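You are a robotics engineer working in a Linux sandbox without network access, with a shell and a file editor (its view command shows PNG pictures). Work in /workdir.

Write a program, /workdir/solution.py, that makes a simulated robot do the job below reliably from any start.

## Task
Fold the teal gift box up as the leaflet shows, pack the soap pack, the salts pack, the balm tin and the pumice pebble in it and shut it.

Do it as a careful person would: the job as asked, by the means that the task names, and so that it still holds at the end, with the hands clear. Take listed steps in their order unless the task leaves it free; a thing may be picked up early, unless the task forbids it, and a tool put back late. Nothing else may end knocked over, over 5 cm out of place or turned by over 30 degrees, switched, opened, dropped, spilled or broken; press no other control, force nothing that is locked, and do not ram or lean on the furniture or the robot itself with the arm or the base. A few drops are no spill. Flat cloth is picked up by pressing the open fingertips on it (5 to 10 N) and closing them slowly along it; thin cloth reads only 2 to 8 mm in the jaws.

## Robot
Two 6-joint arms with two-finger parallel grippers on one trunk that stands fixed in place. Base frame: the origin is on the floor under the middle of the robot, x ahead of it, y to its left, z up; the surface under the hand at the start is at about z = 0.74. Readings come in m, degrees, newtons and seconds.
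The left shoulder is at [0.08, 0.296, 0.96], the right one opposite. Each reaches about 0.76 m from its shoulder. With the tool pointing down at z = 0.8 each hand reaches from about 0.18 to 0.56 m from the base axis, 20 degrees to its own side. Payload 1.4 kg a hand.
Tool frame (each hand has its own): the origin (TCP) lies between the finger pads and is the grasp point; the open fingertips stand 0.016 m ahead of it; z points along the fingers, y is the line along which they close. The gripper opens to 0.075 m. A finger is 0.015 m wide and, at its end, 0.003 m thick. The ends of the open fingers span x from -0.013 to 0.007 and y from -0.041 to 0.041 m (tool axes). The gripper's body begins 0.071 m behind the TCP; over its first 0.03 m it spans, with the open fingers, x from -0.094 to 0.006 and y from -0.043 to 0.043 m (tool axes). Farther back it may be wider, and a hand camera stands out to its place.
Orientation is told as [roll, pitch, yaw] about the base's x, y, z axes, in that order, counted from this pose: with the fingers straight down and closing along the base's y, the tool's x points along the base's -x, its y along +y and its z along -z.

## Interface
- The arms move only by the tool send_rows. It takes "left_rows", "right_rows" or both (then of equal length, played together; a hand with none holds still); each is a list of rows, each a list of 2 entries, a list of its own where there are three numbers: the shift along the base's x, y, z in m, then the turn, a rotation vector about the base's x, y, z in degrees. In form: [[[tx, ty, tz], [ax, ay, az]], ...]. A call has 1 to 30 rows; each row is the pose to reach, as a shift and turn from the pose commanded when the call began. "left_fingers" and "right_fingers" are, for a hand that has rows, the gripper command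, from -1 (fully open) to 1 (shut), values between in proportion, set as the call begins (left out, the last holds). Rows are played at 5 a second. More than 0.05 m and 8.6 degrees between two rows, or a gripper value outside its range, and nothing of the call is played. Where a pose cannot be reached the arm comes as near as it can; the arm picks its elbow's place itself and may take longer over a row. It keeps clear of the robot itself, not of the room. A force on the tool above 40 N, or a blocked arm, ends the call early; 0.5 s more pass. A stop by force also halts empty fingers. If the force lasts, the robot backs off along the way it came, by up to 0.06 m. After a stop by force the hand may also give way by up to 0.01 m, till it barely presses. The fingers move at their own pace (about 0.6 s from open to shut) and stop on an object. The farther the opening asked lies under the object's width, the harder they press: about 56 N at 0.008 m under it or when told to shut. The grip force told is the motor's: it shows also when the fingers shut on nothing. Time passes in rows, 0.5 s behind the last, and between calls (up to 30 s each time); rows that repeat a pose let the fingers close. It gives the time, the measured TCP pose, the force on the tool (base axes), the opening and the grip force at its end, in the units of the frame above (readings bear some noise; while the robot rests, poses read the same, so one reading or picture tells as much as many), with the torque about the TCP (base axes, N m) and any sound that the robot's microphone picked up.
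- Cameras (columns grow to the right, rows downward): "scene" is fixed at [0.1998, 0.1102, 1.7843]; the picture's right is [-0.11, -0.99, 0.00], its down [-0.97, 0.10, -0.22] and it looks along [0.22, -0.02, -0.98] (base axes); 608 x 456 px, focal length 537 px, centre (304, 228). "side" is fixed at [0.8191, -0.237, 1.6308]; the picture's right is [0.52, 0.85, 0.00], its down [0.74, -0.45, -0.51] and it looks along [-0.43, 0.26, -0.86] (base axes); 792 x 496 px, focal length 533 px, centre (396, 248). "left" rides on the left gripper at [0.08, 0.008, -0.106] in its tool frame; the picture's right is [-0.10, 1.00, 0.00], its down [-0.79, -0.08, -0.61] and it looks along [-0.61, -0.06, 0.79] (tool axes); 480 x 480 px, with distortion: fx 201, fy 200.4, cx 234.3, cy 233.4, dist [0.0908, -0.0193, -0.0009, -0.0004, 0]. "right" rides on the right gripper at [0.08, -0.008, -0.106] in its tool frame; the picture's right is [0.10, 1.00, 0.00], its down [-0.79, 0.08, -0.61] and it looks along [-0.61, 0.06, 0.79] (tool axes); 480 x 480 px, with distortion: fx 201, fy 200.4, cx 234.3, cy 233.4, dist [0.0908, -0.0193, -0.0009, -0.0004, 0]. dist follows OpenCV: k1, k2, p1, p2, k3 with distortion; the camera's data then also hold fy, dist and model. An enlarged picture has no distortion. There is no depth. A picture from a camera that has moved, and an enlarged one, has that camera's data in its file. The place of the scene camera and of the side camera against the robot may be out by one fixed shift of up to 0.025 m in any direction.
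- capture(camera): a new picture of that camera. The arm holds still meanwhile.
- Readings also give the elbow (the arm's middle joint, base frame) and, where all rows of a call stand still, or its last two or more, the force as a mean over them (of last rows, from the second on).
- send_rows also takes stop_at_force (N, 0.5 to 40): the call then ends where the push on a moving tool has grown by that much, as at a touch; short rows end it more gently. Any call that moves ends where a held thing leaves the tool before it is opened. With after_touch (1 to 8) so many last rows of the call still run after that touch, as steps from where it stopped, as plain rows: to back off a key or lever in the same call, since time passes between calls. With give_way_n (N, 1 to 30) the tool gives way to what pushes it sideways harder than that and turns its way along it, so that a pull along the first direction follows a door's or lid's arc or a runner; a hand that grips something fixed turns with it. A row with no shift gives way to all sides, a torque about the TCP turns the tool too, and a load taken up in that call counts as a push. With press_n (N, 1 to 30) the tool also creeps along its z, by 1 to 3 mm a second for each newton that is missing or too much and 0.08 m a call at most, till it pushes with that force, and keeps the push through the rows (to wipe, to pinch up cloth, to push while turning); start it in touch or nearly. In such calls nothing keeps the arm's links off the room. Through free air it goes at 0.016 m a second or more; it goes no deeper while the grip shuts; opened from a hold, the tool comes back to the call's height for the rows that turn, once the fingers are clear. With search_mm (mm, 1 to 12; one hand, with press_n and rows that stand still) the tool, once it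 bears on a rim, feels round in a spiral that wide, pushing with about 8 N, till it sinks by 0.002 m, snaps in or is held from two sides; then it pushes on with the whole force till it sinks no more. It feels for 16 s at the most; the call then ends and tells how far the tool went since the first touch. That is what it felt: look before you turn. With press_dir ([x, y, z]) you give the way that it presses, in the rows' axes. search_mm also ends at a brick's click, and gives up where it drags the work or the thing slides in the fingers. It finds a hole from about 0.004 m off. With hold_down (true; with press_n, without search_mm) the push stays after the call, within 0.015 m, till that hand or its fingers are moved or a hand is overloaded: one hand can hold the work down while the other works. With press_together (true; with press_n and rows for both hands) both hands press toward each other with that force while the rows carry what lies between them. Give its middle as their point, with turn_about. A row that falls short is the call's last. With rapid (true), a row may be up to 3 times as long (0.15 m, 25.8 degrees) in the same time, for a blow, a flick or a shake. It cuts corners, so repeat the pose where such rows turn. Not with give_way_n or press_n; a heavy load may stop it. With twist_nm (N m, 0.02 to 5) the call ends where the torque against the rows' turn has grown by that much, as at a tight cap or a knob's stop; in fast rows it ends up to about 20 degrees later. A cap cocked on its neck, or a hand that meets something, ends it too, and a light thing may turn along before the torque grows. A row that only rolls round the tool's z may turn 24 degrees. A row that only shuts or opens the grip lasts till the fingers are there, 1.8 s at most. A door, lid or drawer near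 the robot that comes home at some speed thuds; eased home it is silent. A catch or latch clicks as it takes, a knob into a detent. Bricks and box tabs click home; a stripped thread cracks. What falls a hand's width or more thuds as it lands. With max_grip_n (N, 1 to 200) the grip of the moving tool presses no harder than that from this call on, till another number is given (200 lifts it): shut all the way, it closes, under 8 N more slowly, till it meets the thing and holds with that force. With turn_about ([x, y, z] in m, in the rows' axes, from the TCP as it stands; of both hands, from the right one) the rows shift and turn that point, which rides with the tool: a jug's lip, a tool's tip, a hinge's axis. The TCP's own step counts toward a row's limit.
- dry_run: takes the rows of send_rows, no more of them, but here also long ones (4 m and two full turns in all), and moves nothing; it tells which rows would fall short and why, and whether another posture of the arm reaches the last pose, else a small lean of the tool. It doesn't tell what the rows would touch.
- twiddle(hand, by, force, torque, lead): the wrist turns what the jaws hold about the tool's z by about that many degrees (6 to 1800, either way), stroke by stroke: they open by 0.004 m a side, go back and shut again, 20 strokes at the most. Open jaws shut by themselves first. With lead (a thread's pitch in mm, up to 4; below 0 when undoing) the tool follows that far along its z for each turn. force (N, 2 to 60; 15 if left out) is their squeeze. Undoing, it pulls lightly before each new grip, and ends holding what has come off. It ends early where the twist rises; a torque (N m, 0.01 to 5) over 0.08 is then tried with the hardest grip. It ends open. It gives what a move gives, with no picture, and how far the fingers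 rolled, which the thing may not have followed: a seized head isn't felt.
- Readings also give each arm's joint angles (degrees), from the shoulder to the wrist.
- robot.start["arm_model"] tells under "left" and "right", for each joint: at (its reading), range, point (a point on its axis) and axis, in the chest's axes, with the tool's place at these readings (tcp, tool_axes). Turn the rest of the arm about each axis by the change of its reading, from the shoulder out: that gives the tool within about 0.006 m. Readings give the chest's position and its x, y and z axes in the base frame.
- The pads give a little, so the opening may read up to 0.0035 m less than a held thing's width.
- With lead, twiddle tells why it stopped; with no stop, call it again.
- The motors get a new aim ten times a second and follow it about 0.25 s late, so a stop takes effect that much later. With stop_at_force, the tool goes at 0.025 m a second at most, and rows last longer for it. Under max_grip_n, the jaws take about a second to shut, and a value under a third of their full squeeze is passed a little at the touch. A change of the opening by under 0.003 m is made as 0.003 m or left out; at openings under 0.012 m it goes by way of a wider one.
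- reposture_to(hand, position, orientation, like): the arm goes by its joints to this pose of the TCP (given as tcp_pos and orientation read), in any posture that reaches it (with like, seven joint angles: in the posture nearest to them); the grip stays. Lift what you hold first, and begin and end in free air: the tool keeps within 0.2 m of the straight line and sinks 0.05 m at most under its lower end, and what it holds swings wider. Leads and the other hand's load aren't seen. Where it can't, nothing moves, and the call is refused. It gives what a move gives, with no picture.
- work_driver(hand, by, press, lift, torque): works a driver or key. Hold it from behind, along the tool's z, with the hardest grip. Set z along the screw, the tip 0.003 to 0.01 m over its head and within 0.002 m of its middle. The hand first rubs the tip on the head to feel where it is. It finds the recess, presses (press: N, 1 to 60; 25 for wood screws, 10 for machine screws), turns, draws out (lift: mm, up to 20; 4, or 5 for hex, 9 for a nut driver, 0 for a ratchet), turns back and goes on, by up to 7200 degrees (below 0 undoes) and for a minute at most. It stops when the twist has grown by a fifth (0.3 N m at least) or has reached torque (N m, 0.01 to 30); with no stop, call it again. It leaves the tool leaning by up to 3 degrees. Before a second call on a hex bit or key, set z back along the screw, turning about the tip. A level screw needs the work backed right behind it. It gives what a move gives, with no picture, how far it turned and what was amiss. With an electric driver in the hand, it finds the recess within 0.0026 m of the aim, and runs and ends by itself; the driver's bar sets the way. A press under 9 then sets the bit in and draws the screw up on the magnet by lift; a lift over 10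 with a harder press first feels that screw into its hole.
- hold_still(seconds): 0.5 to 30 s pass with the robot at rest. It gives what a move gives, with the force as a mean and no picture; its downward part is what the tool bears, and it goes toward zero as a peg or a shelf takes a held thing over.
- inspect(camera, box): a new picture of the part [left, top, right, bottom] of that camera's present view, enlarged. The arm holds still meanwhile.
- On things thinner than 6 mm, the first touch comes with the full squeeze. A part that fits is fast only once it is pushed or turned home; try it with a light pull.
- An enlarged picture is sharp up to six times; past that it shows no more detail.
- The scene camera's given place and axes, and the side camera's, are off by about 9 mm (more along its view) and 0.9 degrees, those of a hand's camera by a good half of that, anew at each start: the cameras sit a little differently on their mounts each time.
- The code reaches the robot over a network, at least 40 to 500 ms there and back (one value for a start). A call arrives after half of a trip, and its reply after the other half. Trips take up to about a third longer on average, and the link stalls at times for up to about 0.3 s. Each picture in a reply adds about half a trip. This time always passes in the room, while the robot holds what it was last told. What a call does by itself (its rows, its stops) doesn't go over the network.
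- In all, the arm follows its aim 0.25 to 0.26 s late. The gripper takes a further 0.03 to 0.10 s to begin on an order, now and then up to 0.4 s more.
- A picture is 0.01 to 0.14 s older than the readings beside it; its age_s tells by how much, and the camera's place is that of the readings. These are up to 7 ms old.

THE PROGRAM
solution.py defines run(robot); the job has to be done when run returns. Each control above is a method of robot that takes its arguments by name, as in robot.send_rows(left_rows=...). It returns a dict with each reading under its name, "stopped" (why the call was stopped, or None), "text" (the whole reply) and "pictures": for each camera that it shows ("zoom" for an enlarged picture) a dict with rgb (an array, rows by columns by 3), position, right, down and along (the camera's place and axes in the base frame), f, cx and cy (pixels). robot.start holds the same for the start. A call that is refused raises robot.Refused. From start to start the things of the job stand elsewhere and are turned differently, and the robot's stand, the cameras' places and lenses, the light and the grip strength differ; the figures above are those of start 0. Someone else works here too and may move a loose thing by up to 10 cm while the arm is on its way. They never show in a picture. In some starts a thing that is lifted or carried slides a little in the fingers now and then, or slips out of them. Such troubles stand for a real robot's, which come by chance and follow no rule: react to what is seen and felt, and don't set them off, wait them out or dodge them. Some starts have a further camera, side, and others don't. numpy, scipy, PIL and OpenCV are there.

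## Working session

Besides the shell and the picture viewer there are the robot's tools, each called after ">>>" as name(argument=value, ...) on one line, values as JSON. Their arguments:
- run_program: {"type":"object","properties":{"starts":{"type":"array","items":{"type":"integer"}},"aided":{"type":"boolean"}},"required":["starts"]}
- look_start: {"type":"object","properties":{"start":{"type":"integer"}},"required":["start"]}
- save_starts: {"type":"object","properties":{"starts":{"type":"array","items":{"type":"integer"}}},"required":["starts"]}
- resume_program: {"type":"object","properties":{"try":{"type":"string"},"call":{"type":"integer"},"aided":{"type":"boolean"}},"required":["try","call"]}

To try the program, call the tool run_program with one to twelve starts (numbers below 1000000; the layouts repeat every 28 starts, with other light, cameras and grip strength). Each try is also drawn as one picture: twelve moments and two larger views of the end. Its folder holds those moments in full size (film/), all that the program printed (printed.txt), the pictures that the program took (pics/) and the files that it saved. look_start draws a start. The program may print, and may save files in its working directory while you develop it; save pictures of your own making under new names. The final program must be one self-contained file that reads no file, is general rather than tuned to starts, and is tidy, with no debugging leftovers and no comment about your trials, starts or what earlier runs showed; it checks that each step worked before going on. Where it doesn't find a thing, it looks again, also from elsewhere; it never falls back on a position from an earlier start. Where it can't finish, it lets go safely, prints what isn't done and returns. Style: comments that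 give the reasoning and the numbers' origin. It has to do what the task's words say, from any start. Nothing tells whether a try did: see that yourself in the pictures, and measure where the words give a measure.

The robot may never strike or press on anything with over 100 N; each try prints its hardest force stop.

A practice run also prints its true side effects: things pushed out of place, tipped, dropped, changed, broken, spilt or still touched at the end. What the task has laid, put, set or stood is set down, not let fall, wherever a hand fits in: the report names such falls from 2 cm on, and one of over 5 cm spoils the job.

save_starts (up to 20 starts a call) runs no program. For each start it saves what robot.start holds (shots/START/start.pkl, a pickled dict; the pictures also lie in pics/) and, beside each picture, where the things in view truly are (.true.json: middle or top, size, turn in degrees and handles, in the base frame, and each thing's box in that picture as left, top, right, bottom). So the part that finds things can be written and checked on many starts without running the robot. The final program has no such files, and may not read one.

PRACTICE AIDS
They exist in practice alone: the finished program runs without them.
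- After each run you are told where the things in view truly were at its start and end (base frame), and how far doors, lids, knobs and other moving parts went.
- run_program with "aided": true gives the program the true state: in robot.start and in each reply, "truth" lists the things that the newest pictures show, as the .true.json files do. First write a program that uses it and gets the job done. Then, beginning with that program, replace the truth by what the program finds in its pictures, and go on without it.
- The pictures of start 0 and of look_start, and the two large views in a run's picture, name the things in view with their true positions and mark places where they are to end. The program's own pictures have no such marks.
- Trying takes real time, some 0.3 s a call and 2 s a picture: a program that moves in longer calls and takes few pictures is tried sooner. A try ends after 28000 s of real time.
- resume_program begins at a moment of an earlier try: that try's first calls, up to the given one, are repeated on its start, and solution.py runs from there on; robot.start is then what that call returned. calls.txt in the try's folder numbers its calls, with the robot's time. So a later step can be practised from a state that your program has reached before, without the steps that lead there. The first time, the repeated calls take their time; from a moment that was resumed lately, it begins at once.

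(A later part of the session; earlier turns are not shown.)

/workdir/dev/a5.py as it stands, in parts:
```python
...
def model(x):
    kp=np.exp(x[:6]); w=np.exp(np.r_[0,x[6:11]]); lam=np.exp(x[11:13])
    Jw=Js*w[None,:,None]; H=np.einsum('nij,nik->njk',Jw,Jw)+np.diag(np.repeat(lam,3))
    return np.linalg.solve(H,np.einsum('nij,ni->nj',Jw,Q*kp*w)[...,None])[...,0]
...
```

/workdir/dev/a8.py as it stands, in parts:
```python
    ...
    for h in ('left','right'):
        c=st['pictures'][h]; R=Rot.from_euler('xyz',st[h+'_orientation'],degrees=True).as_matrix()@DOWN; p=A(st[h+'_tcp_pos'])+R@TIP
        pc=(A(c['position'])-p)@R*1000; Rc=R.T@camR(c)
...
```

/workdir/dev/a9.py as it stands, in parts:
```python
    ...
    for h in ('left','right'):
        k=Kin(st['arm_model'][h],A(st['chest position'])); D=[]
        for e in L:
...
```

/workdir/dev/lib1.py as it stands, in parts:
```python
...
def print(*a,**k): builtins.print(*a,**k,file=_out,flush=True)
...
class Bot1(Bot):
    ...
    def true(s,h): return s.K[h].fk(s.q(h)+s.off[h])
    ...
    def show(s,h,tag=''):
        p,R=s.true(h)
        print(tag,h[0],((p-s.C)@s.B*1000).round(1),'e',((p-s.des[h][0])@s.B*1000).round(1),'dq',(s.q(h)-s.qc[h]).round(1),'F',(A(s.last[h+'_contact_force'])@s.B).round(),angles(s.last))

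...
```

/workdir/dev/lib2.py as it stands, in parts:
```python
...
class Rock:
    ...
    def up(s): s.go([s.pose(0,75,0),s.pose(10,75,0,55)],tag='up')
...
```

```bash
mkdir -p /workdir/src; cd /workdir; cat > src/p1.py <<'E'
"""Fold the teal gift box, pack the four things in it and shut it.

Units are mm, degrees and newtons (torques in N m); they are changed only where the robot is spoken to.
The box frame lies on the table under the middle of the box's floor: X points to the side that is farther
from the robot, Y to the front wall, Z up.
"""
import itertools
from collections import namedtuple

import cv2
import numpy as np
from scipy.optimize import least_squares
from scipy.spatial.transform import Rotation

TABLE = 740.0
CARD = 3.0  # thickness of the blank
OPEN = 75.0  # widest opening of the jaws
TIP = np.array([0, 0, 16.0])  # poses here are those of the fingertips, which stand this far ahead of the TCP
EX, EY, EZ = np.eye(3)
DOWN = np.diag([-1.0, 1, -1])  # tool axes at roll = pitch = yaw = 0


class GiveUp(Exception):
    """The job can't be carried on."""


# ---------------------------------------------------------------------------------------------- geometry

def vec(*values):
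    return np.array(values, float)


def sin(angle):
    return np.sin(np.radians(angle))


def cos(angle):
    return np.cos(np.radians(angle))


def atan2(y, x):
    return np.degrees(np.arctan2(y, x))


def norm(v):
    return np.linalg.norm(v, axis=-1)


def unit(v):
    return v / (norm(v)[..., None] + 1e-12)


def cross(a, b):
    return a[..., [1, 2, 0]] * b[..., [2, 0, 1]] - a[..., [2, 0, 1]] * b[..., [1, 2, 0]]


def heading(angle):
    return vec(cos(angle), sin(angle), 0)


def turn(rotvec):
    return cv2.Rodrigues(np.radians(rotvec))[0]


def turn_of(matrix):
    return Rotation.from_matrix(matrix).as_rotvec(degrees=True)


def tool_axes(z, x):
    """Orientation with the fingers along z and the camera's side towards x."""
    z = unit(z)
    x = unit(x - z * (z @ x))
    return np.column_stack([x, cross(z, x), z])


# A waypoint: fingertips, tool axes, force and torque to exert, and speed as a part of the longest row.
Pose = namedtuple("Pose", "p R load pace", defaults=(np.zeros(6), 0.7))


# -------------------------------------------------------------------------------------------------- arms

def ball_row(a, b, radii, count):
    return np.column_stack([np.linspace(a, b, count), np.linspace(*np.broadcast_to(radii, 2), count)])


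def gap(a, b):
    """Least distance between two sets of balls (rows of x, y, z, radius)."""
    return (norm(a[:, None, :3] - b[None, :, :3]) - a[:, None, 3] - b[None, :, 3]).min()


# The hand as balls in tool axes, measured in pictures of it: motor, camera stalk, camera and slide rail.
PALM = np.vstack([ball_row([-44, 0, -190], [-44, 0, -115], 33, 4), ball_row([-20, 0, -140], [65, 0, -135], 8, 6),
                  [[86, 0, -133, 25]]] + [ball_row([x, -34, -92], [x, 34, -92], 13, 4) for x in (-6, -44, -82)])
# A finger is a triangular plate with a flat pad at y = 0; its edge on the camera's side is straight.
FINGER = np.vstack([ball_row([2, 1, -3], [1, 4, -26], (3, 5), 5), ball_row([-4, 1, -3], [-19, 4, -26], (3, 5), 5),
                    ball_row([-1, 6, -34], [-8, 15, -70], (7, 15), 4),
                    ball_row([-22, 6, -34], [-42, 15, -70], (7, 15), 4), [[-75, 15, -77, 13]]])


def hand_balls(pose, width):
    finger = FINGER + [0, width / 2, 0, 0]
    balls = np.vstack([PALM, finger, finger * [1, -1, 1, 1]])
    balls[:, :3] = balls[:, :3] @ pose.R.T + pose.p
    return balls


class Arm:
    """Kinematics and state of one arm. Joints: swing, shoulder, elbow, wrist pitch, wrist lean, roll."""

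    # Sizes and ranges from robot.start["arm_model"]. The elbow is kept from stretching fully, where the
    # robot's own solver could flip it.
    UPPER, FORE, LINK, CRANK = 264.0, 252.3, 74.0, 13.76
    WRIST = vec(-44, 0, -182.3)
    LOW, HIGH = vec(-145, -87, 20, -87, -80, -117), vec(145, 117, 174, 87, 80, 117)
    # The joints act as springs (N m per radian) and stick within a band of their aim (degrees).
    STIFFNESS = vec(80, 80, 80, 10, 10, 10)
    STICKING = vec(0.42, 1.5, 0.8, 1.0, 0.85, 0.8)
    DROOP = vec(0, 0.2, 0.1, 0, 0, 0)

    def __init__(self, name, reply):
        self.name = name
        self.side = 1 if name == "left" else -1
        self.base = vec(*reply["chest position"]) * 1000 + vec(60, 300 * self.side, 0)
        self.offset = np.zeros(6)  # true joint angles less the read ones; kept up by the hand camera
        self.read(reply)
        self.restart()

    def read(self, reply):
        axes = Rotation.from_euler("xyz", reply[self.name + "_orientation"], degrees=True).as_matrix() @ DOWN
        self.joints = self.solve(Pose(vec(*reply[self.name + "_tcp_pos"]) * 1000 + axes @ TIP, axes))
        self.width = reply[self.name + "_gripper_width"] * 1000

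    def restart(self):
        """Take the measured pose as the commanded one, as the robot does after a stop."""
        self.command = self.aim = self.joints
        self.sense = np.zeros(6)
        self.load = np.zeros(6)

    @property
    def pose(self):
        return self.chain(self.joints + self.offset)[0]

    @property
    def goal(self):
        return self.chain(self.aim + self.offset)[0]._replace(load=self.load)

    def chain(self, q):
        """The tool's pose, and each joint's axis with a point on it."""
        out, across = heading(q[0]), heading(q[0] + 90)
        points = [self.base, self.base + 20 * out]
        for length, pitch in ((self.UPPER, q[1]), (self.FORE, q[1] + q[2] - self.CRANK), (self.LINK, q[1:4].sum())):
            along = out * sin(pitch) + EZ * cos(pitch)
            points.append(points[-1] + length * along)
        x = cross(across, along)
        z = along * cos(q[4]) + across * sin(q[4])
        axes = tool_axes(z, x * cos(q[5]) + cross(z, x) * sin(q[5]))
        pose = Pose(points[-1] - axes @ self.WRIST, axes)
        return pose, np.array([EZ, across, across, across, -x, z]), np.array(points + points[-1:])

    def solve(self, pose):
        """Joint angles for a pose; out of reach, the elbow's angle falls below its range."""
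        wrist = pose.p + pose.R @ self.WRIST - self.base
        swing = atan2(wrist[1], wrist[0])
        out, z = heading(swing), pose.R[:, 2]
        pitch = atan2(z @ out, z[2]) % 360
        u = vec(wrist @ out - 20, wrist[2]) - self.LINK * vec(sin(pitch), cos(pitch))
        c = (u @ u - self.UPPER ** 2 - self.FORE ** 2) / (2 * self.UPPER * self.FORE)
        bend = np.degrees(np.arccos(np.clip(c, -1, 1)))
        shoulder = atan2(*u) - atan2(self.FORE * sin(bend), self.UPPER + self.FORE * cos(bend))
        x = out * cos(pitch) - EZ * sin(pitch)
        return vec(swing, shoulder, bend + self.CRANK, pitch - shoulder - bend - self.CRANK,
                   np.degrees(np.arcsin(z @ heading(swing + 90))), atan2(cross(x, pose.R[:, 0]) @ z, x @ pose.R[:, 0]))

    def slack(self, q):
        return min((q - self.LOW).min(), (self.HIGH - q).min())

    def balls(self, q, width):
        """Upper arm (the first five), forearm, wrist and hand."""
        pose, axes, points = self.chain(q)
        fore, back = turn(axes[1] * self.CRANK) @ unit(points[3] - points[2]), axes[4]
        return np.vstack([ball_row(points[1], points[2], 42, 5), ball_row(points[3] - 245 * fore, points[3], 37, 7),
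                          ball_row(points[3] + 30 * back, points[4] + 40 * back, 32, 3),
                          [[*(points[4] + 70 * back), 38]], hand_balls(pose, width)])

    def present_balls(self):
        return self.balls(self.joints + self.offset, self.width)

    def clearance(self, q, width, obstacles=None):
        """Room left to the crossbar that carries the arms, and to some balls."""
        balls = self.balls(q, width)
        outside = np.maximum(np.abs(balls[5:, :3] - [0, 0, 868]) - [140, 420, 25], 0)
        room = (norm(outside) - balls[5:, 3]).min()
        return room if obstacles is None else min(room, gap(balls, obstacles))

    def comfort(self, poses, width=OPEN, obstacles=None):
        """Degrees of joint travel or mm of room, whichever is less, to spare over some poses."""
        qs = [self.solve(pose) for pose in poses]
        spare = min(self.slack(q - self.offset) for q in qs)
        return spare if spare < 0 else min(spare, *(self.clearance(q, width, obstacles) - 8 for q in qs))

    def order(self, q, load):
        """The joint command that brings the true joints to q and makes the tool exert the load there."""
        aim = q - self.offset
        self.sense = np.clip(self.sense + (aim - self.aim) / 0.2, -1, 1)  # friction turns over within 0.4 degrees
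        self.aim, self.load = aim, load
        pose, axes, points = self.chain(q)
        torque = cross(axes, pose.p - points) @ load[:3] / 1000 + axes @ load[3:]
        wound = np.degrees(torque / self.STIFFNESS)
        return np.clip(aim + self.STICKING * self.sense - self.DROOP + wound, self.LOW, self.HIGH)


class Motion:
    """Turns waypoints into rows."""

    ROW_MM, ROW_DEGREES = 46.0, 8.2  # a little under the limits of send_rows
    ROW_NEWTONS = 10.0

    def __init__(self, robot):
        self.robot = robot
        self.left, self.right = self.arms = [Arm(name, robot.start) for name in ("left", "right")]
        self.told = ""

    def other(self, arm):
        return self.right if arm is self.left else self.left

    def rows_between(self, a, b):
        return max(norm(b.p - a.p) / self.ROW_MM, norm(turn_of(b.R @ a.R.T)) / self.ROW_DEGREES,
                   norm(b.load - a.load) / self.ROW_NEWTONS)

    def move(self, paths, **options):
        """Straight lines through each arm's waypoints, the arms in step. False if the call was cut short."""
        last = {arm: arm.goal for arm in paths}
        tracks = {arm: [] for arm in paths}
        for i in range(max(map(len, paths.values()))):
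            goals = {arm: path[min(i, len(path) - 1)] for arm, path in paths.items()}
            count = int(max(self.rows_between(last[arm], b) / b.pace for arm, b in goals.items())) + 1
            for arm, b in goals.items():
                a = last[arm]
                swing = turn_of(b.R @ a.R.T)
                for part in np.arange(1, count + 1) / count:
                    q = arm.solve(Pose(a.p + (b.p - a.p) * part, turn(swing * part) @ a.R))
                    tracks[arm].append((q, a.load + (b.load - a.load) * part))
            last = goals
        return self.play(tracks, **options)

    def play(self, tracks, width=None, squeeze=200, wait=0):
        """Run through lists of (true joint angles, load). The jaws start for the width as the call begins."""
        commands = {arm: [arm.command] for arm in tracks}
        for i in range(max(map(len, tracks.values())) + wait):
            orders = {arm: arm.order(*track[min(i, len(track) - 1)]) for arm, track in tracks.items()}
            count = 1 + int(max(self.rows_between(arm.chain(commands[arm][-1])[0], arm.chain(q)[0])
                                for arm, q in orders.items()))
            for arm, q in orders.items():
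                commands[arm] += list(np.linspace(commands[arm][-1], q, count + 1)[1:])
        self.told = ""
        for first in range(1, max(map(len, commands.values())), 30):
            call = {}
            for arm, qs in commands.items():
                a = arm.chain(arm.command)[0]
                poses = [arm.chain(q)[0] for q in qs[first:first + 30]]
                call[arm.name + "_rows"] = [[((b.p - a.p - (b.R - a.R) @ TIP) / 1000).tolist(),
                                             turn_of(b.R @ a.R.T).tolist()] for b in poses]
                if width is not None and first == 1:
                    call[arm.name + "_fingers"] = float(np.clip(1 - 2 * width / OPEN, -1, 1))
                    call["max_grip_n"] = squeeze
            reply = self.robot.send_rows(**call)
            self.told += reply["text"]
            cut = False
            for arm in self.arms:
                arm.read(reply)
                if arm in tracks:
                    arm.command = commands[arm][first:first + 30][-1]
                    if reply["stopped"] or arm.name + " hand out of reach" in reply["text"]:
                        arm.restart()
                        cut = True
            if cut:
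                return False
        return True


E
cat > src/p2.py <<'E'
# --------------------------------------------------------------------------------------------- the blank

class Panel:
    """A stiff piece of the blank: its outline when flat, and the crease by which it hangs on its parent."""

    def __init__(self, parent, crease, out, outline):
        self.parent = parent
        self.crease, self.out = vec(*crease, CARD / 2), vec(*out, 0)
        self.axis = cross(self.out, EZ)  # folding up turns about this
        corners = np.array([vec(*corner, CARD / 2) for corner in outline])
        if cross(corners, np.roll(corners, -1, 0))[:, 2].sum() < 0:
            corners = corners[::-1]
        sides = np.roll(corners, -1, 0) - corners
        self.corners, self.normals = corners, unit(cross(sides, EZ))
        self.length = ((corners - self.crease) @ self.out).max()
        # Points every 7 mm along the outline, with the way out of the panel at each.
        counts = (norm(sides) / 7).astype(int) + 1
        self.ring = np.vstack([a + d * (np.arange(n)[:, None] / n) for a, d, n in zip(corners, sides, counts)])
        self.edge = (self.ring + np.roll(self.ring, -1, 0)) / 2
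        self.edge_out = np.repeat(self.normals, counts, 0)

    def covers(self, points, margin=0.0):
        return (points @ self.normals.T - (self.corners * self.normals).sum(1)).max(-1) < margin


def make_panels():
    """The blank's pattern, measured in enlarged pictures. Parents come before their children."""
    def strip(y0, x0, y1, x1):
        return [(-x0, y0), (x0, y0), (x1, y1), (-x1, y1)]

    panels = {"floor": Panel(None, (0, 0), (0, 1), strip(-91.5, 101.5, 91.5, 101.5))}
    for name, parent, y0, x0, y1, x1 in (("front wall", "floor", 91.5, 103.5, 139.5, 103.5),
                                         ("wall top", "front wall", 139.5, 99, 146.5, 99),
                                         ("inner wall", "wall top", 146.5, 99, 191, 96),
                                         ("back wall", "floor", -91.5, 102, -139.5, 102),
                                         ("lid", "back wall", -139.5, 97, -312.6, 97),
                                         ("lid flap", "lid", -312.6, 91.3, -352.4, 79.6)):
        panels[name] = Panel(parent, (0, y0), (0, np.sign(y0)), strip(y0, x0, y1, x1))
    for end, s in (("far", 1), ("near", -1)):
        for name, parent, crease, out, outline in (
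                ("side", "floor", (101.5, 0), (s, 0), [(101.5, -88.2), (149.5, -88.2), (149.5, 88.2), (101.5, 88.2)]),
                ("front ear", end + " side", (126, 88.2), (0, 1),
                 [(105, 88.2), (148, 88.2), (148, 128), (137.5, 146.8), (105, 146.8)]),
                ("back ear", end + " side", (126, -88.2), (0, -1),
                 [(105, -88.2), (148, -88.2), (148, -124), (137.5, -142.7), (105, -142.7)]),
                ("wing", "lid", (97, -240), (s, 0),
                 [(97, -145.5), (108, -149), (124, -167), (136.3, -190), (136.3, -291), (97, -305.5)])):
            panels[f"{end} {name}"] = Panel(parent, (s * crease[0], crease[1]), out, [(s * x, y) for x, y in outline])
    for name, panel in panels.items():
        # Only cut edges show well: leave out the creases, and the stretches where the tabs stand out.
        keep = np.ones(len(panel.edge), bool)
        for other_name, other in panels.items():
            if other.parent == name or panel.parent == other_name:
                keep &= ~other.covers(panel.edge + panel.edge_out)
        keep &= (panel.edge[:, 1] < 190) | (np.abs(np.abs(panel.edge[:, 0]) - 56) > 19)
        panel.edge, panel.edge_out = panel.edge[keep], panel.edge_out[keep]
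    return panels


PANELS = make_panels()
CREASES = list(PANELS)[1:]


def lineage(name):
    """The creases that move a panel."""
    return [] if name == "floor" else [name] + lineage(PANELS[name].parent)


class Box:
    """The box's place (x, y, yaw) and crease angles, as a view on a vector of numbers."""

    SIZE = 3 + len(CREASES)

    def __init__(self, numbers):
        self.numbers = numbers

    def __getitem__(self, crease):
        return self.numbers[3 + CREASES.index(crease)]

    def __setitem__(self, crease, angle):
        self.numbers[3 + CREASES.index(crease)] = angle

    @property
    def origin(self):
        return vec(*self.numbers[:2], TABLE)

    @property
    def axes(self):
        return turn(EZ * self.numbers[2])

    def to_base(self, points):
        return points @ self.axes.T + self.origin

    def from_base(self, points):
        return (points - self.origin) @ self.axes

    def pose(self, p, axes, force=np.zeros(3), at=None, torque=np.zeros(3), pace=0.7):
        """A waypoint given in the box frame; the force acts at the point `at`, else between the fingertips."""
        torque = torque if at is None else torque + cross(at - p, force) / 1000
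        return Pose(self.to_base(p), self.axes @ axes, np.r_[self.axes @ force, self.axes @ torque], pace)

    def frames(self):
        """For each panel, the turn and shift that take its flat pattern into the base frame."""
        frames = {"floor": (self.axes, self.origin)}
        for name in CREASES:
            panel = PANELS[name]
            axes, shift = frames[panel.parent]
            fold = turn(panel.axis * self[name])
            frames[name] = axes @ fold, shift + axes @ (panel.crease - fold @ panel.crease)
        return frames

    def balls(self, names=PANELS):
        frames = self.frames()
        points = np.vstack([PANELS[name].ring[::2] @ frames[name][0].T + frames[name][1] for name in names])
        return np.column_stack([points, np.full(len(points), CARD)])

    def edges(self, eye, names=PANELS):
        """Points where a face that is seen from the eye ends in a cut edge: places, directions, ways out, panels."""
        frames = self.frames()
        parts = []
        for name in names:
            panel, (axes, shift) = PANELS[name], frames[name]
            points, out = panel.edge @ axes.T + shift, panel.edge_out @ axes.T
            points = points + np.sign((eye - points) @ axes[:, 2:]) * axes[:, 2] * CARD / 2
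            parts.append((points, cross(out, axes[:, 2]), out, np.full(len(points), name, object)))
        points, along, out, owner = map(np.concatenate, zip(*parts))
        seen = np.ones(len(points), bool)
        for name, (axes, shift) in frames.items():
            a, b = (points - shift) @ axes, (eye - shift) @ axes
            part = (CARD / 2 - a[:, 2]) / (b[2] - a[:, 2] + 1e-9)
            hidden = (part > 0) & (part < 1) & PANELS[name].covers(a + (b - a) * part[:, None], 1.0)
            seen &= ~hidden | (owner == name)
        return points[seen], along[seen], out[seen], owner[seen]


# ------------------------------------------------------------------------------------------------- sight

def sample(image, pixels):
    flat = pixels.reshape(-1, pixels.shape[-2], 2).astype(np.float32)
    values = cv2.remap(image, flat, None, cv2.INTER_LINEAR, borderMode=cv2.BORDER_REPLICATE)
    return values.reshape(pixels.shape[:-1] + image.shape[2:])


class View:
    """A picture with its camera's lens and pose."""

    def __init__(self, camera, picture):
        self.camera = camera
        self.rgb = picture["rgb"].astype(np.float32)
        self.focal = vec(picture["f"], picture.get("fy") or picture["f"])
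        self.centre = vec(picture["cx"], picture["cy"]) - 0.5
        self.dist = np.zeros(5) if picture.get("dist") is None else picture["dist"]
        self.eye = self.told_eye = vec(*picture["position"]) * 1000
        self.axes = self.told_axes = turn(turn_of(np.column_stack([picture[k] for k in ("right", "down", "along")])))
        red, green, blue = np.moveaxis(self.rgb, -1, 0)
        self.teal = cv2.GaussianBlur((green + blue) / 2 - red, (0, 0), 0.7)
        # Whatever the shade: +1 on the card, -1 on the wooden table, about 0 on black, grey and white.
        self.vote = np.clip(self.teal / (self.rgb.mean(-1) + 25) * 4, -1, 1)
        self.free = np.ones(self.teal.shape, np.uint8)  # pixels that no arm hides

    def project(self, points):
        local = (points - self.eye) @ self.axes
        xy = local[..., :2] / np.maximum(local[..., 2:], 1.0)
        x, y = xy[..., :1], xy[..., 1:]
        k1, k2, p1, p2 = self.dist[:4]
        r2 = np.minimum(x * x + y * y, 3.5)  # the lens model holds only a little beyond the picture's corners
        skew = np.clip(2 * (p1 * y + p2 * x), -0.1, 0.1)
        return (xy * (1 + k1 * r2 + k2 * r2 * r2 + skew) + r2 * vec(p2, p1)) * self.focal + self.centre

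    def hide(self, balls):
        """Mark what lies behind some balls, with a margin for the roughness of that model."""
        self.free[:] = 1
        rays = unit(balls[:, :3] - self.eye)
        u = unit(cross(rays, self.axes[:, 1]))
        angles = np.arange(0, 360, 30)[:, None, None]
        rings = balls[:, :3] + (balls[:, 3:] * 1.2 + 3) * (u * cos(angles) + cross(rays, u) * sin(angles))
        ahead = ((rings - self.eye) @ self.axes[:, 2]).min(0) > 5
        for ring in np.moveaxis(self.project(rings[:, ahead]), 1, 0):
            cv2.fillConvexPoly(self.free, ring.astype(np.int32), 0)

    def shows(self, pixels):
        inside = ((pixels > 5) & (pixels < vec(*self.free.shape[::-1]) - 6)).all(-1)
        return inside & (sample(self.free, pixels) > 0)

    def silhouette(self, box):
        mask = np.zeros(self.free.shape, np.uint8)
        for name, (axes, shift) in box.frames().items():
            pixels = self.project(PANELS[name].ring @ axes.T + shift)
            cv2.fillPoly(mask, [np.clip(pixels * 8, -1e5, 1e5).astype(np.int32)], 1, shift=3)
        return mask

    def edges(self, box, names=PANELS):
        """The cut edges in this picture: points, panels, pixels and the unit step across the edge."""
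        points, along, out, owner = box.edges(self.eye, names)
        pixels = self.project(points)
        across = unit((self.project(points + along) - pixels)[:, ::-1] * [1, -1])
        across *= np.sign(((self.project(points + out) - pixels) * across).sum(1))[:, None]
        shown = self.shows(pixels) if len(points) else np.zeros(0, bool)
        return points[shown], owner[shown], pixels[shown], across[shown]

    def drops(self, pixels, across, reach, wide=False):
        """How far along each step the teal ends, and how clearly (0 to 1). Wide: it must not begin again."""
        steps = np.arange(-reach - 4, reach + 4.1, 0.5)
        line = pixels[:, None] + across[:, None] * steps[:, None]
        teal, vote = sample(self.teal, line), sample(self.vote, line)
        fall = teal[:, 5:-9] - teal[:, 9:-5]
        before, here, after = fall[:, :-2], fall[:, 1:-1], fall[:, 2:]
        good = (here >= before) & (here > after) & (vote[:, 3:-13] > 0.6) & self.shows(line)[:, 8:-8]
        if wide:
            good &= vote[:, 16:] < 0.4
        clear = np.where(good, here / np.maximum(teal[:, 3:-13], 25), 0)
        rows = np.arange(len(pixels))
        best = rows, (np.minimum(clear, 0.6) * (1 - 0.5 * np.abs(steps[8:-8]) / reach)).argmax(1)
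        peak = 0.25 * (before - after)[best] / np.minimum((before - 2 * here + after)[best], -1e-6)
        return steps[8:-8][best[1]] + np.clip(peak, -0.5, 0.5), np.clip(clear[best] / 0.5, 0, 1)


class Sight:
    """Keeps one estimate of the box, of the arms' joint offsets and of the cameras' errors (a Kalman filter).

    The blank lies on a table of known height and its pattern is known, so each picture of it also calibrates
    the camera that took it, and with a hand camera the place of the fingertips against the card.
    """

    # After the box's numbers: per arm six joint offsets and the camera's turn; the scene camera's shift and turn.
    PARTS = {"left": slice(16, 25), "right": slice(25, 34), "scene": slice(34, 40)}
    APEX = vec(5.0, 38.6, 0.0)  # the fingertip's corner that stands out in the hand camera's picture

    def __init__(self, robot, arms):
        self.robot, self.arms = robot, {arm.name: arm for arm in arms}
        self.state = np.zeros(40)
        self.box = Box(self.state[:Box.SIZE])
        for arm in arms:
            arm.offset = self.state[self.PARTS[arm.name]][:6]
        hand = [1.0, 1.5, 1.5, 2.5, 2.5, 2.5, 0.4, 0.4, 0.4]
        self.cov = np.diag(vec(50, 50, 20, *[0.1] * len(CREASES), *hand, *hand, 8, 8, 14, 0.7, 0.7, 0.7) ** 2)
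        self.mounts = {}
        for arm in arms:
            view, pose = View(arm.name, robot.start["pictures"][arm.name]), arm.pose
            self.mounts[arm.name] = (view.eye - pose.p) @ pose.R, pose.R.T @ view.axes
        self.scene = View("scene", robot.start["pictures"]["scene"])

    def take(self, camera, around=None):
        """A new picture; of the scene camera, enlarged to the given points if there are any."""
        if around is None:
            view = View(camera, self.robot.capture(camera=camera)["pictures"][camera])
        else:
            self.place(self.scene)
            pixels, size = self.scene.project(around), self.scene.free.shape[::-1]
            corners = np.r_[np.clip(pixels.min(0) - 20, 0, vec(*size) - 40), np.clip(pixels.max(0) + 20, 40, size)]
            view = View(camera, self.robot.inspect(camera=camera, box=corners.astype(int).tolist())["pictures"]["zoom"])
        self.place(view)
        view.hide(np.vstack([arm.present_balls() for arm in self.arms.values()]))
        return view

    def place(self, view):
        """Put a view's camera where the estimate has it. Gives the (axis, point) of each number that turns it."""
        error = self.state[self.PARTS[view.camera]]
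        if view.camera == "scene":
            view.eye, view.axes = view.told_eye + error[:3], turn(error[3:]) @ view.told_axes
            return [(axis, None) for axis in np.eye(3)] + [(axis, view.eye) for axis in np.eye(3)]
        arm, (eye, axes) = self.arms[view.camera], self.mounts[view.camera]
        pose, joint_axes, joint_points = arm.chain(arm.joints + arm.offset)
        tool = pose.R @ turn(error[6:])
        view.eye, view.axes = pose.p + tool @ eye, tool @ axes
        return list(zip(joint_axes, joint_points)) + [(axis, pose.p) for axis in pose.R.T]

    def find_mount(self, view):
        """Find a hand camera's place on its hand from the two open fingertips, dark against table or card."""
        view.eye, view.axes = told, axes = self.mounts[view.camera]
        green = cv2.GaussianBlur(view.rgb[..., 1], (0, 0), 0.8)
        apexes = np.array([self.APEX, self.APEX * [1, -1, 1]])
        pixels = view.project(apexes)
        down = unit((pixels[0] - pixels[1])[::-1] * [-1, 1])
        # The tip's outline in pixels from its apex, outward and downward, traced in the pictures.
        outline = np.array([(-5.0, 12), (-4.5, 8.5), (-3.7, 5), (-2.5, 1.8), (-1, 0.2), (1, 0.2), (2.7, 2), (4.7, 5),
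                            (7, 8.5), (9.5, 12)])
        normals = unit(np.gradient(outline, axis=0)[:, ::-1] * [1, -1])
        shifts = np.stack(np.meshgrid(*[np.arange(-28, 28.1, 0.33)] * 2), -1).reshape(-1, 1, 2)
        found = []
        for pixel, opposite in (pixels, pixels[::-1]):
            frame = np.array([unit(pixel - opposite), down])
            outside, inside = (sample(green, pixel + shifts + (outline + side * normals) @ frame) for side in (1, -1))
            contrast = np.sqrt(np.maximum(outside - inside, 0)).mean(1) ** 2
            if contrast.max() < 20:
                return False
            found.append(pixel + shifts[contrast.argmax(), 0])

        def miss(eye):
            view.eye = eye
            return np.r_[(view.project(apexes) - found).ravel(), (eye - told) * 0.02]

        fit = least_squares(miss, told)
        if np.abs(fit.fun[:4]).max() > 2.5:
            return False
        self.mounts[view.camera] = fit.x, axes
        return True

    def loosen(self, shift, creases=(), by=0.0):
        """Allow for the box having slid by about so many mm, and for some creases having turned."""
        spread = np.zeros(len(self.state))
        spread[:3] = shift, shift, shift / 3
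        for name in creases:
            spread[3 + CREASES.index(name)] = by
        self.cov += np.diag(spread ** 2)

    def slopes(self, view, points, owner, pixels, across):
        """How many pixels each edge point moves across its edge for one unit of each number of the estimate."""
        pull = np.stack([((view.project(points + step) - pixels) * across).sum(1) for step in np.eye(3)], 1)

        def slope(axis, point):
            return pull @ axis if point is None else np.radians((pull * cross(axis, points - point)).sum(1))

        slopes = np.zeros((len(points), len(self.state)))
        slopes[:, :3] = np.column_stack([slope(EX, None), slope(EY, None), slope(EZ, self.box.origin)])
        frames = self.box.frames()
        for i, name in enumerate(CREASES):
            panel, (axes, shift) = PANELS[name], frames[name]
            carried = np.isin(owner, [other for other in PANELS if name in lineage(other)])
            slopes[:, 3 + i] = carried * slope(axes @ panel.axis, axes @ panel.crease + shift)
        slopes[:, self.PARTS[view.camera]] = -np.column_stack([slope(*screw) for screw in self.place(view)])
        return slopes, norm(pull)

    def fit(self, view, prior, reaches, names=PANELS):
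        """Draw the model's edges onto the picture's. Gives the new covariance and the part of them that match."""
        known, cov, matched = np.linalg.inv(self.cov), self.cov, 0.0
        for reach in reaches:
            self.place(view)
            points, owner, pixels, across = view.edges(self.box, names)
            wide = reach > 6  # from far off, only the outer silhouette can be told from its neighbours
            if wide and len(points):
                outer = sample(view.silhouette(self.box), pixels + 6 * across) == 0
                points, owner, pixels, across = points[outer], owner[outer], pixels[outer], across[outer]
            if len(points) < 12:
                matched = 0.0
                continue
            miss, clear = view.drops(pixels, across, reach, wide)
            slopes, scale = self.slopes(view, points, owner, pixels, across)
            # Neighbouring points err alike, so each counts as no better than 1 pixel and 1 mm.
            weight = (clear > 0.3) * clear / (1 + scale ** 2 + (reach / 6) ** 2)
            step = np.zeros(len(self.state))
            for tolerance in (reach, reach / 2, reach / 4, reach / 4):
                trust = weight / (1 + ((miss - slopes @ step) / tolerance) ** 2) ** 2
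                cov = np.linalg.inv(known + slopes.T @ (slopes * trust[:, None]))
                step = cov @ (slopes.T @ (trust * miss) + known @ (prior - self.state))
            self.state += step
            matched = ((clear > 0.3) & (np.abs(miss - slopes @ step) < 1 + scale)).mean()
        self.place(view)
        return cov, matched

    def agreement(self, view, box, names):
        """How well some panels lie on the picture's cut edges, and the whole silhouette on its teal."""
        points, _, pixels, across = view.edges(box, names)
        score = 0.0
        if len(points):
            miss, clear = view.drops(pixels, across, 3)
            score = (clear * (1 - (miss / 4) ** 2) - 0.35).sum()
        pixels_per_mm = view.focal[0] / norm(view.eye - box.to_base(PANELS[names[0]].crease))
        mask = view.silhouette(box) & view.free
        return score + cv2.mean(view.vote - 0.3, mask)[0] * cv2.countNonZero(mask) / (80 * pixels_per_mm ** 2)

    def update(self, view, slid=3.0, moved=()):
        """Take in a picture. `moved` lists, for creases that were worked on, {crease: angles to try}; creases
        in one dict are tried in all combinations. False, and nothing changed, if the model doesn't fit."""
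        saved = self.state.copy(), self.cov.copy()
        worked = [name for group in moved for name in group]
        self.loosen(slid, [name for name in CREASES if abs(self.box[name]) > 4], 1.5)  # folded creases creep
        self.loosen(0, worked, 15)
        if view.camera != "scene":  # the arm's errors change with its posture
            joints = np.arange(6) + self.PARTS[view.camera].start
            self.cov[joints, joints] += 0.2 ** 2
        prior = self.state.copy()
        self.fit(view, prior, (40, 28, 18, 10, 5), [name for name in PANELS if not set(lineage(name)) & set(worked)])
        for group in moved:
            names = [name for name in PANELS if set(lineage(name)) & set(group)]

            def score(angles):
                for name, angle in zip(group, angles):
                    self.box[name] = Box(prior)[name] = angle
                return self.agreement(view, self.box, names)

            score(max(itertools.product(*group.values()), key=score))
        self.cov, self.matched = self.fit(view, prior, (5, 4, 3))
        if self.matched < 0.5:
            self.state[:], self.cov = saved
        return self.matched >= 0.5

    def search(self, view, yaws):
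        """Find the box anywhere in a whole scene picture, by sliding its silhouette over the teal."""
        votes = cv2.copyMakeBorder((view.vote - 0.3) * view.free, *[100] * 4, cv2.BORDER_CONSTANT)
        for trials in (yaws, np.arange(-6, 7, 2)):
            results = []
            for yaw in self.state[2] + trials:
                box = Box(np.r_[self.state[:2], yaw, self.state[3:Box.SIZE]])
                mask = view.silhouette(box)
                u, v, width, height = cv2.boundingRect(mask)
                match = cv2.matchTemplate(votes, mask[v:v + height, u:u + width].astype(np.float32), cv2.TM_CCORR)
                _, score, _, corner = cv2.minMaxLoc(match)
                results.append((score, yaw, *(view.project(box.origin) + corner - (u + 100, v + 100))))
            _, yaw, *pixel = max(results)
            place = least_squares(lambda xy: view.project(vec(*xy, TABLE)) - pixel, self.state[:2]).x
            self.state[:3] = *place, (yaw + 180) % 360 - 180


E
cat > dev/v1.py <<'E'
import pickle,time,sys
for f in ('p1','p2'): exec(open(f'/workdir/src/{f}.py').read())
np.set_printoptions(precision=1,suppress=True,linewidth=200)
class Fake: pass
D=[];ims=[]
import json
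for s in range(40):
    r=Fake(); r.start=pickle.load(open(f'shots/{s}/start.pkl','rb')); m=Motion(r); S=Sight(r,m.arms)
    for a in m.arms:
        assert norm(a.pose.p-a.pose.R@TIP-vec(*r.start[a.name+'_tcp_pos'])*1000)<.01
        v=View(a.name,r.start['pictures'][a.name]); e0,ax=S.mounts[a.name]
        ok=S.find_mount(v)
        if ok: D.append((S.mounts[a.name][0]-e0))
        else: print('fail',s,a.name)
        if s<10:
          o=[]
          for sg in (-1,1):
            uv=v.project(S.APEX*[1,sg,1]); u,w=uv.round().astype(int)
            im=cv2.resize(v.rgb[w-8:w+17,u-12:u+13],None,fx=5,fy=5,interpolation=0); cv2.circle(im,(int((uv[0]-u+12.5)*5),int((uv[1]-w+8.5)*5)),2,(255,0,0),-1); o.append(im)
          ims.append(np.hstack(o))
    t0=time.time(); v=S.scene; v.hide(np.vstack([a.present_balls() for a in m.arms])); S.state[:2]=450,50
    S.search(v,np.arange(-180,180,6)); t1=time.time(); ok=S.update(v,20)
    T=[t for t in json.load(open(f'shots/{s}/pics/000_scene.true.json'))['things'] if t['name']=='teal gift box']
    if T: print(s,ok,round(S.matched,2),S.state[:3]-[T[0]['centre'][0]*1000,T[0]['centre'][1]*1000,(T[0]['yaw'])%360-180],'%.2f %.2f'%(t1-t0,time.time()-t1),end=' | ')
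D=np.array(D); print('\n',np.median(D,0),D.mean(0),D.std(0),(D@ax).mean(0),(D@ax).std(0))
print(m.left.joints,r.start['left_joint angles'])
cv2.imwrite('pics/t.png',np.vstack([np.hstack(ims[i:i+5]) for i in range(0,20,5)])[...,::-1])
E
python3 dev/v1.py
```

```text
Traceback (most recent call last):
  File "/workdir/dev/v1.py", line 22, in <module>
    S.search(v,np.arange(-180,180,6)); t1=time.time(); ok=S.update(v,20)
                                                          ~~~~~~~~^^^^^^
  File "<string>", line 367, in update
  File "<string>", line 305, in loosen
ValueError: operands could not be broadcast together with shapes (41,41) (40,40) (41,41) 
```

View /workdir/pics/t.png

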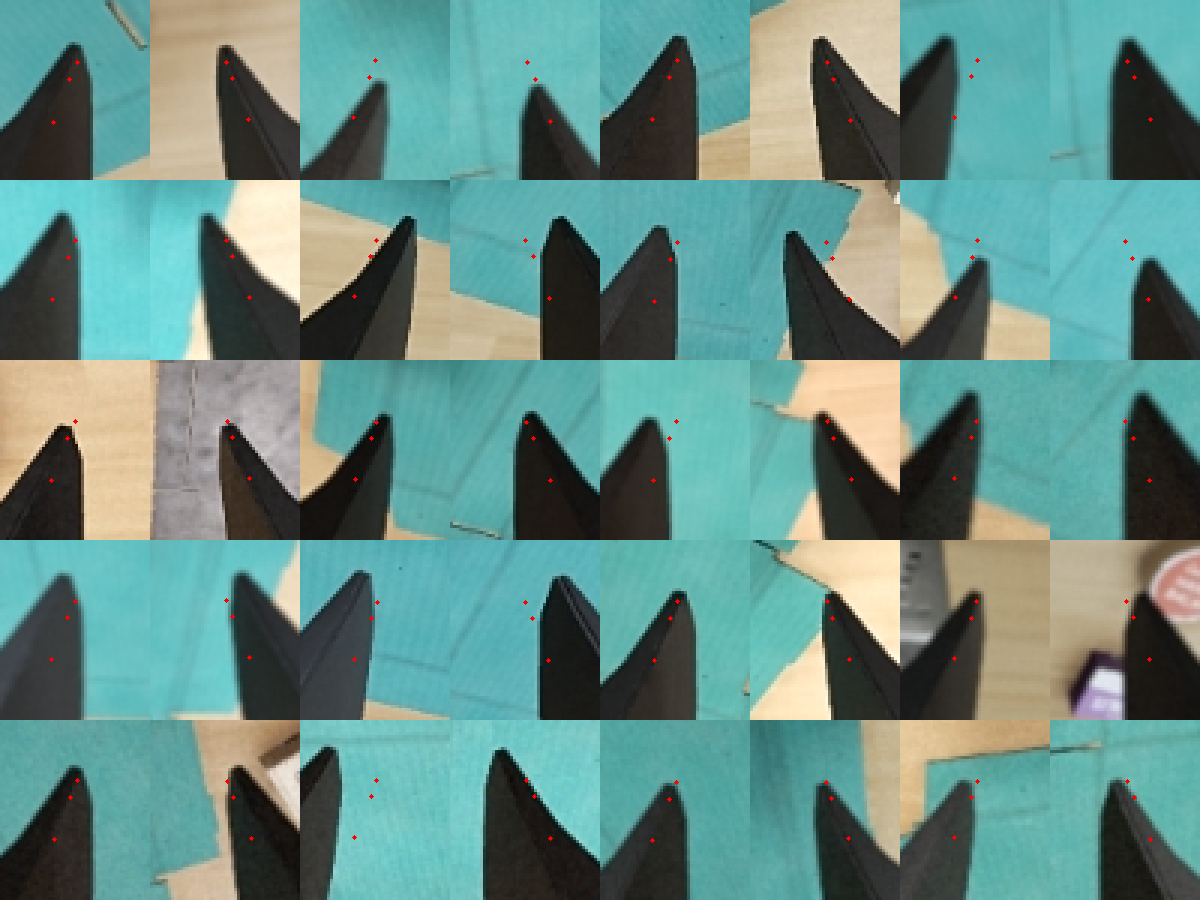

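```bash
cd /workdir; sed -i 's/slice(16, 25), "right": slice(25, 34), "scene": slice(34, 40)/slice(17, 26), "right": slice(26, 35), "scene": slice(35, 41)/; s/np.zeros(40)/np.zeros(41)/' src/p2.py; python3 dev/v1.py
```

```text
0 True 0.99 [ 3.4 16.2 -0.5] 0.43 0.03 | 1 True 0.91 [31.7 -6.7  1.2] 0.40 0.03 | 2 True 0.97 [-21.7  -1.9   0.7] 0.44 0.03 | 3 True 0.98 [-2.4 -2.7  0.2] 0.39 0.03 | 4 True 0.96 [  5.  -15.2   0.9] 0.36 0.03 | 5 True 0.96 [-17.8  -0.9  -0.2] 0.39 0.03 | 6 True 0.98 [ -1.9 -10.2  -0.3] 0.40 0.03 | 7 True 0.99 [-1.4 23.8 -0.4] 0.39 0.03 | 8 True 0.98 [-2.6 -5.1 -0.1] 0.45 0.04 | 9 True 0.93 [ 33.8 -20.    0.5] 0.41 0.03 | 10 True 0.95 [-24.2 -10.8   0.1] 0.42 0.03 | 11 True 1.0 [14.4  0.1 -0.5] 0.44 0.03 | 12 True 0.95 [-9.2 12.2  0.2] 0.39 0.03 | 13 True 0.9 [ 6.4  5.9 -1.7] 0.40 0.03 | 14 True 0.97 [-8.  -3.5  0.7] 0.39 0.03 | 15 True 0.96 [14.5 -8.4  0.3] 0.39 0.04 | 16 True 0.96 [-18.   24.5   0. ] 0.42 0.03 | 17 True 0.98 [15.8 25.  -0.9] 0.42 0.04 | 18 True 0.98 [36.1  6.7 -0.4] 0.41 0.04 | 19 True 0.96 [-12.6 -11.6  -0.1] 0.40 0.04 | 20 True 0.99 [-9.4 -0.5 -0.4] 0.41 0.03 | 21 True 0.96 [-7.2  5.6 -0.2] 0.39 0.04 | 22 True 0.94 [29.6 -7.6  1. ] 0.40 0.03 | 23 True 0.94 [  3.8 -28.6  -0.2] 0.39 0.04 | 24 True 0.94 [ 2.  25.1 -0.4] 0.39 0.03 | 25 True 0.92 [-28.1  -0.3   0.2] 0.48 0.03 | 26 True 0.99 [17.5 -2.  -0.9] 0.40 0.04 | 27 True 1.0 [-18.2   8.    1.7] 0.42 0.03 | 28 True 0.96 [-7.8  3.5  0.2] 0.48 0.03 | 29 True 0.97 [-19.1   6.7   0.4] 0.46 0.03 | 30 True 0.98 [ -8.1 -12.5   0.3] 0.46 0.04 | 31 True 0.96 [-10.9  -5.1  -0.6] 0.51 0.03 | 32 True 1.0 [-5.  27.   0.3] 0.42 0.04 | 33 True 0.87 [-21.5   0.9   0.4] 0.47 0.03 | 34 True 0.97 [ -9.6 -16.4   0.1] 0.38 0.04 | 35 True 0.97 [-7.9  6.   0.9] 0.39 0.03 | 36 True 0.96 [-17.4   2.    1.1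] 0.49 0.03 | 37 True 0.98 [  1.1 -15.6   0.6] 0.38 0.04 | 38 True 0.97 [-3.7 29.1  0.4] 0.40 0.04 | 39 True 0.97 [  4.6 -20.5  -0.1] 0.41 0.04 | 
 [-2.9  0.3  3.2] [-2.8  0.3  3.2] [4.3 3.4 4.7] [0.1 0.3 4.3] [3.4 3.5 5.3]
[40.4  5.6 93.8 80.8  0.3 39.8] [-40.4, 5.5, 0.0, 93.9, 80.7, 90.3, -39.8][ WARN:0@20.840] global loadsave.cpp:1063 imwrite_ Unsupported depth image for selected encoder is fallbacked to CV_8U.
```

```bash
cd /workdir; sed -i 's/vec(5.0, 38.6, 0.0)/vec(5.0, 39.8, 0.0)/; s/\*hand, \*hand, 8, 8, 14, 0.7, 0.7, 0.7/*hand, *hand, 12, 12, 15, 0.6, 0.6, 0.6/' src/p2.py
python3 - <<'E'
s=open('/workdir/src/p2.py').read().rstrip()+'''

    def table_edge(self, view):
        """The x of the table's near edge, which runs along y: where wood begins. None if it doesn't show."""
        xs, ys = np.arange(140.0, view.eye[0]), view.eye[1] + np.arange(-250.0, 250, 4)
        pixels = view.project(np.stack(np.broadcast_arrays(xs, ys[:, None], TABLE), -1))
        bare = view.shows(pixels) & (sample(cv2.dilate(view.silhouette(self.box), np.ones((9, 9))), pixels) == 0)
        wood = -sample(view.teal, pixels)
        bare = bare[:, 6:] & bare[:, :-6]
        rise = ((wood[:, 6:] - wood[:, :-6]) * bare).sum(0) / (bare.sum(0) + 10)
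        return xs[3 + rise.argmax()] if rise.max() > 6 else None


'''
open('/workdir/src/p2.py','w').write(s)
E
cat > dev/dbg.py <<'E'
np.set_printoptions(precision=1,suppress=True,linewidth=200)
def truebox(r):
    T={t['name']:t for t in r.get('truth') or []}; b=T.get('teal gift box')
    an={k[14:].replace('left','far').replace('right','near').replace('lid wing','wing'):t['now'] for k,t in T.items() if 'now' in t}
    return (vec(b['centre'][0]*1000,b['centre'][1]*1000,b['yaw']%360-180) if b else None),an
def overlay(v,box):
    im=v.rgb.astype('u1').copy(); im[v.free==0]=im[v.free==0]*[1,.8,.8]+[0,0,30]
    for p in v.edges(box)[2]: cv2.circle(im,tuple(p.round().astype(int).tolist()),1,(255,0,0),-1)
    return im[...,::-1]
E
cat > dev/v2.py <<'E'
import pickle,time,sys
for f in ('src/p1','src/p2','dev/dbg'): exec(open(f'/workdir/{f}.py').read())
class Fake: pass
ims=[]
for s in (1,5,7,13,14,15):
    L=pickle.load(open(f'runs/035_start{s}/log.pkl','rb')); r=Fake(); r.start=L[0][2]; m=Motion(r); S=Sight(r,m.arms); tb=truebox(r.start)[0]
    v=S.scene; v.hide(np.vstack([a.present_balls() for a in m.arms])); S.state[:2]=450,50; S.search(v,np.arange(-180,180,6)); S.update(v,20); print(s)
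    for e in L[1:]:
        if e[0]=='go':
            for a in m.arms: a.read(e[2])
            continue
        r.capture=lambda camera: e[2]
        if e[1]!='scene': S.find_mount(S.take(e[1])); p0=S.box.from_base(S.arms[e[1]].pose.p); R0=S.arms[e[1]].pose.R
        v=S.take(e[1]); ok=S.update(v,.3)
        if e[1]!='scene':
            print(' ',e[1][0],ok,'%.2f'%S.matched,S.state[:3]-tb,S.state[S.PARTS[e[1]]],'dtip',S.box.from_base(S.arms[e[1]].pose.p)-p0,turn_of(S.arms[e[1]].pose.R@R0.T),S.mounts[e[1]][0],S.table_edge(v))
            ims.append(overlay(v,S.box))
cv2.imwrite('pics/t.png',np.hstack([ims[0],ims[5],ims[11]]))
E
python3 dev/v2.py
```

```text
1
  l True 0.98 [-0.4  5.5  1.2] [ 0.2  0.6 -0.7  2.   1.9 -0.8 -0.   0.2 -0. ] dtip [24.3 -8.1  1. ] [2.4 1.3 1. ] [  78.8    9.4 -131.1] 212.0
  r True 0.93 [-0.3  4.2  1.3] [ 0.3 -0.2 -0.3 -1.6  1.6  0.1 -0.  -0.  -0. ] dtip [8.7 8.1 0.7] [ 2.2 -1.4  0.2] [  72.1   -3.9 -117.4] 214.0
  l True 0.99 [-0.6  6.4  1.1] [ 0.4  0.4 -0.4  2.   1.7 -0.6 -0.   0.1 -0. ] dtip [-1.9  0.1  0.3] [-0.2  0.1 -0. ] [  78.8    9.4 -131.2] None
  r True 0.99 [-0.6  6.7  1.1] [ 0.4 -0.2 -0.4 -1.6  1.8  0.8  0.   0.   0. ] dtip [-0.1 -0.9  0.9] [ 0.1 -0.1 -0.4] [  72.    -4.  -117.6] None
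5
  l True 0.91 [-5.6  0.2 -0.4] [-0.2 -0.2  0.4  0.9  1.   0.  -0.  -0.   0. ] dtip [-18.1  -4.4   0.3] [ 1.3  0.8 -0.2] [  78.    10.2 -118.5] 255.0
  r True 0.96 [0.7 0.2 0. ] [ 1.4 -1.3  0.9 -1.5 -1.8 -2.   0.1 -0.2 -0.1] dtip [-5.7  0.2  2.5] [-1.1 -2.4  3.4] [  73.1   -8.9 -121.3] 260.0
  l True 0.93 [-1.7  1.   0.2] [-0.3  0.1 -0.   0.9  0.7 -0.5 -0.   0.1 -0. ] dtip [ 1.4 -2.9  0.7] [-0.2  0.   0.1] [  77.9   10.1 -118.4] 259.0
  r True 0.94 [-0.1  1.8  0.4] [ 1.3 -1.2  1.1 -1.8 -1.8 -2.4  0.1 -0.3 -0.1] dtip [-1.2 -2.1 -1.7] [-0.  -0.   0.1] [  73.4   -9.  -122.5] 263.0
7
  l True 0.92 [ 1.8  6.7 -0.6] [ 1.   0.   0.1 -0.4  0.4 -2.7  0.  -0.  -0.1] dtip [-7.5 18.9 -0.8] [ 0.3 -0.4  3.7] [  82.1    7.3 -124.9] 265.0
  r True 0.95 [ 4.4  6.6 -0.5] [ 0.4 -0.5  0.2 -0.6  2.1 -0.6 -0.  -0.1 -0. ] dtip [-8.2  5.5  1.6] [ 2.2 -0.1  1. ] [  77.5   -9.  -119.9] None
  l True 0.88 [2.  3.6 0.2] [ 0.4 -0.4  0.2 -0.5  0.2 -4.4 -0.   0.  -0.1] dtip [ 5.3 -0.   1.9] [-0.2 -0.3  1. ] [  82.     7.4 -124.5] None
  r True 0.95 [0.5 2.5 0.2] [-0.5 -0.9  0.7 -0.2  2.2 -1.1 -0.1 -0.1 -0. ] dtip [-0.1 -1.3  0.8] [ 0.3  0.3 -1.1] [  77.5   -8.8 -119.1] None
13
  l True 0.99 [-4.1 -0.2 -1.1] [-0.7  0.2 -0.3  0.6 -1.2  5.9  0.1  0.1  0.1] dtip [10.6 -9.5  0.5] [-1.1  0.7 -6.6] [  84.5    6.4 -129.6] 205.0
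  r True 0.92 [-2.1  1.4 -0.8] [-0.3 -0.5  0.3  0.3  1.3  1.3 -0.  -0.1  0. ] dtip [-4.9  5.3  1.7] [ 1.1  0.5 -1.6] [  84.5   -7.2 -118.5] 206.0
  l True 0.99 [-1.9  2.2 -1. ] [ 0.2  0.3 -0.7  0.7 -1.5  6.4  0.1  0.2  0.1] dtip [1.  2.1 0.8] [-0.4 -0.1  0.2] [  84.3    6.5 -129.2] None
  r True 0.91 [-1.   2.2 -0.8] [-0.5 -0.1  0.   0.5  1.3  1.6 -0.   0.   0. ] dtip [-3.4 -0.3 -0.9] [ 0.   0.3 -0.4] [  84.6   -7.3 -118.5] None
14
  l True 0.87 [ 9.  -0.5  0.5] [-0.1 -0.4  0.2 -1.9 -0.9 -1.2 -0.  -0.1 -0. ] dtip [ -7.2 -12.7   0. ] [-1.6 -1.7  1.1] [  80.9    9.3 -119.6] 268.0
  r True 0.94 [ 6.1 -1.3  0.2] [ 0.3  0.2 -0.3 -0.4 -0.9 -3.6 -0.   0.  -0.1] dtip [ 9.  -0.2 -0.4] [-0.6 -0.8  3.9] [  77.2   -4.2 -125.7] 267.0
  l True 0.84 [ 7.3 -0.5 -0.2] [ 0.2 -0.5  0.2 -1.9 -1.  -0.3  0.  -0.1 -0. ] dtip [-2.4  1.  -0.1] [-0.1 -0.1 -0.1] [  80.8    9.3 -119.6] None
  r True 0.93 [ 4.8 -0.6 -0.4] [ 0.5  0.  -0.2 -0.3 -0.6 -2.3  0.   0.  -0.1] dtip [1.3 1.7 1. ] [ 0.3  0.  -0.8] [  77.2   -4.3 -125.7] 265.0
15
  l True 0.87 [14.2  2.4  0.2] [-0.  -0.2 -0.6 -2.4  0.6 -1.8 -0.  -0.  -0. ] dtip [  9.2 -17.6   1.3] [-0.4 -3.2  1.8] [  70.2    1.4 -115.7] None
  r True 0.89 [10.2 -1.8 -0.2] [ 0.3  0.3 -1.  -1.  -0.4 -0.4  0.   0.1 -0. ] dtip [15.4  1.8  1.2] [ 0.2 -1.7  0.7] [  84.7   -6.  -122.2] None
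  l True 0.89 [11.1 -2.1 -0.4] [-0.3 -0.5 -0.2 -2.6  0.4 -2.1 -0.1 -0.1 -0. ] dtip [-0.1  1.6 -0.1] [-0.2 -0.2  0.4] [  70.2    1.3 -115.8] 322.0
  r True 0.91 [11.7 -2.3 -0.1] [-0.2  0.4 -1.3 -0.8 -0.1 -0.3  0.   0.2 -0. ] dtip [-2.4 -0.6  0.9] [ 0.2 -0.1 -0.4] [  84.8   -6.1 -122.2] 319.0
```

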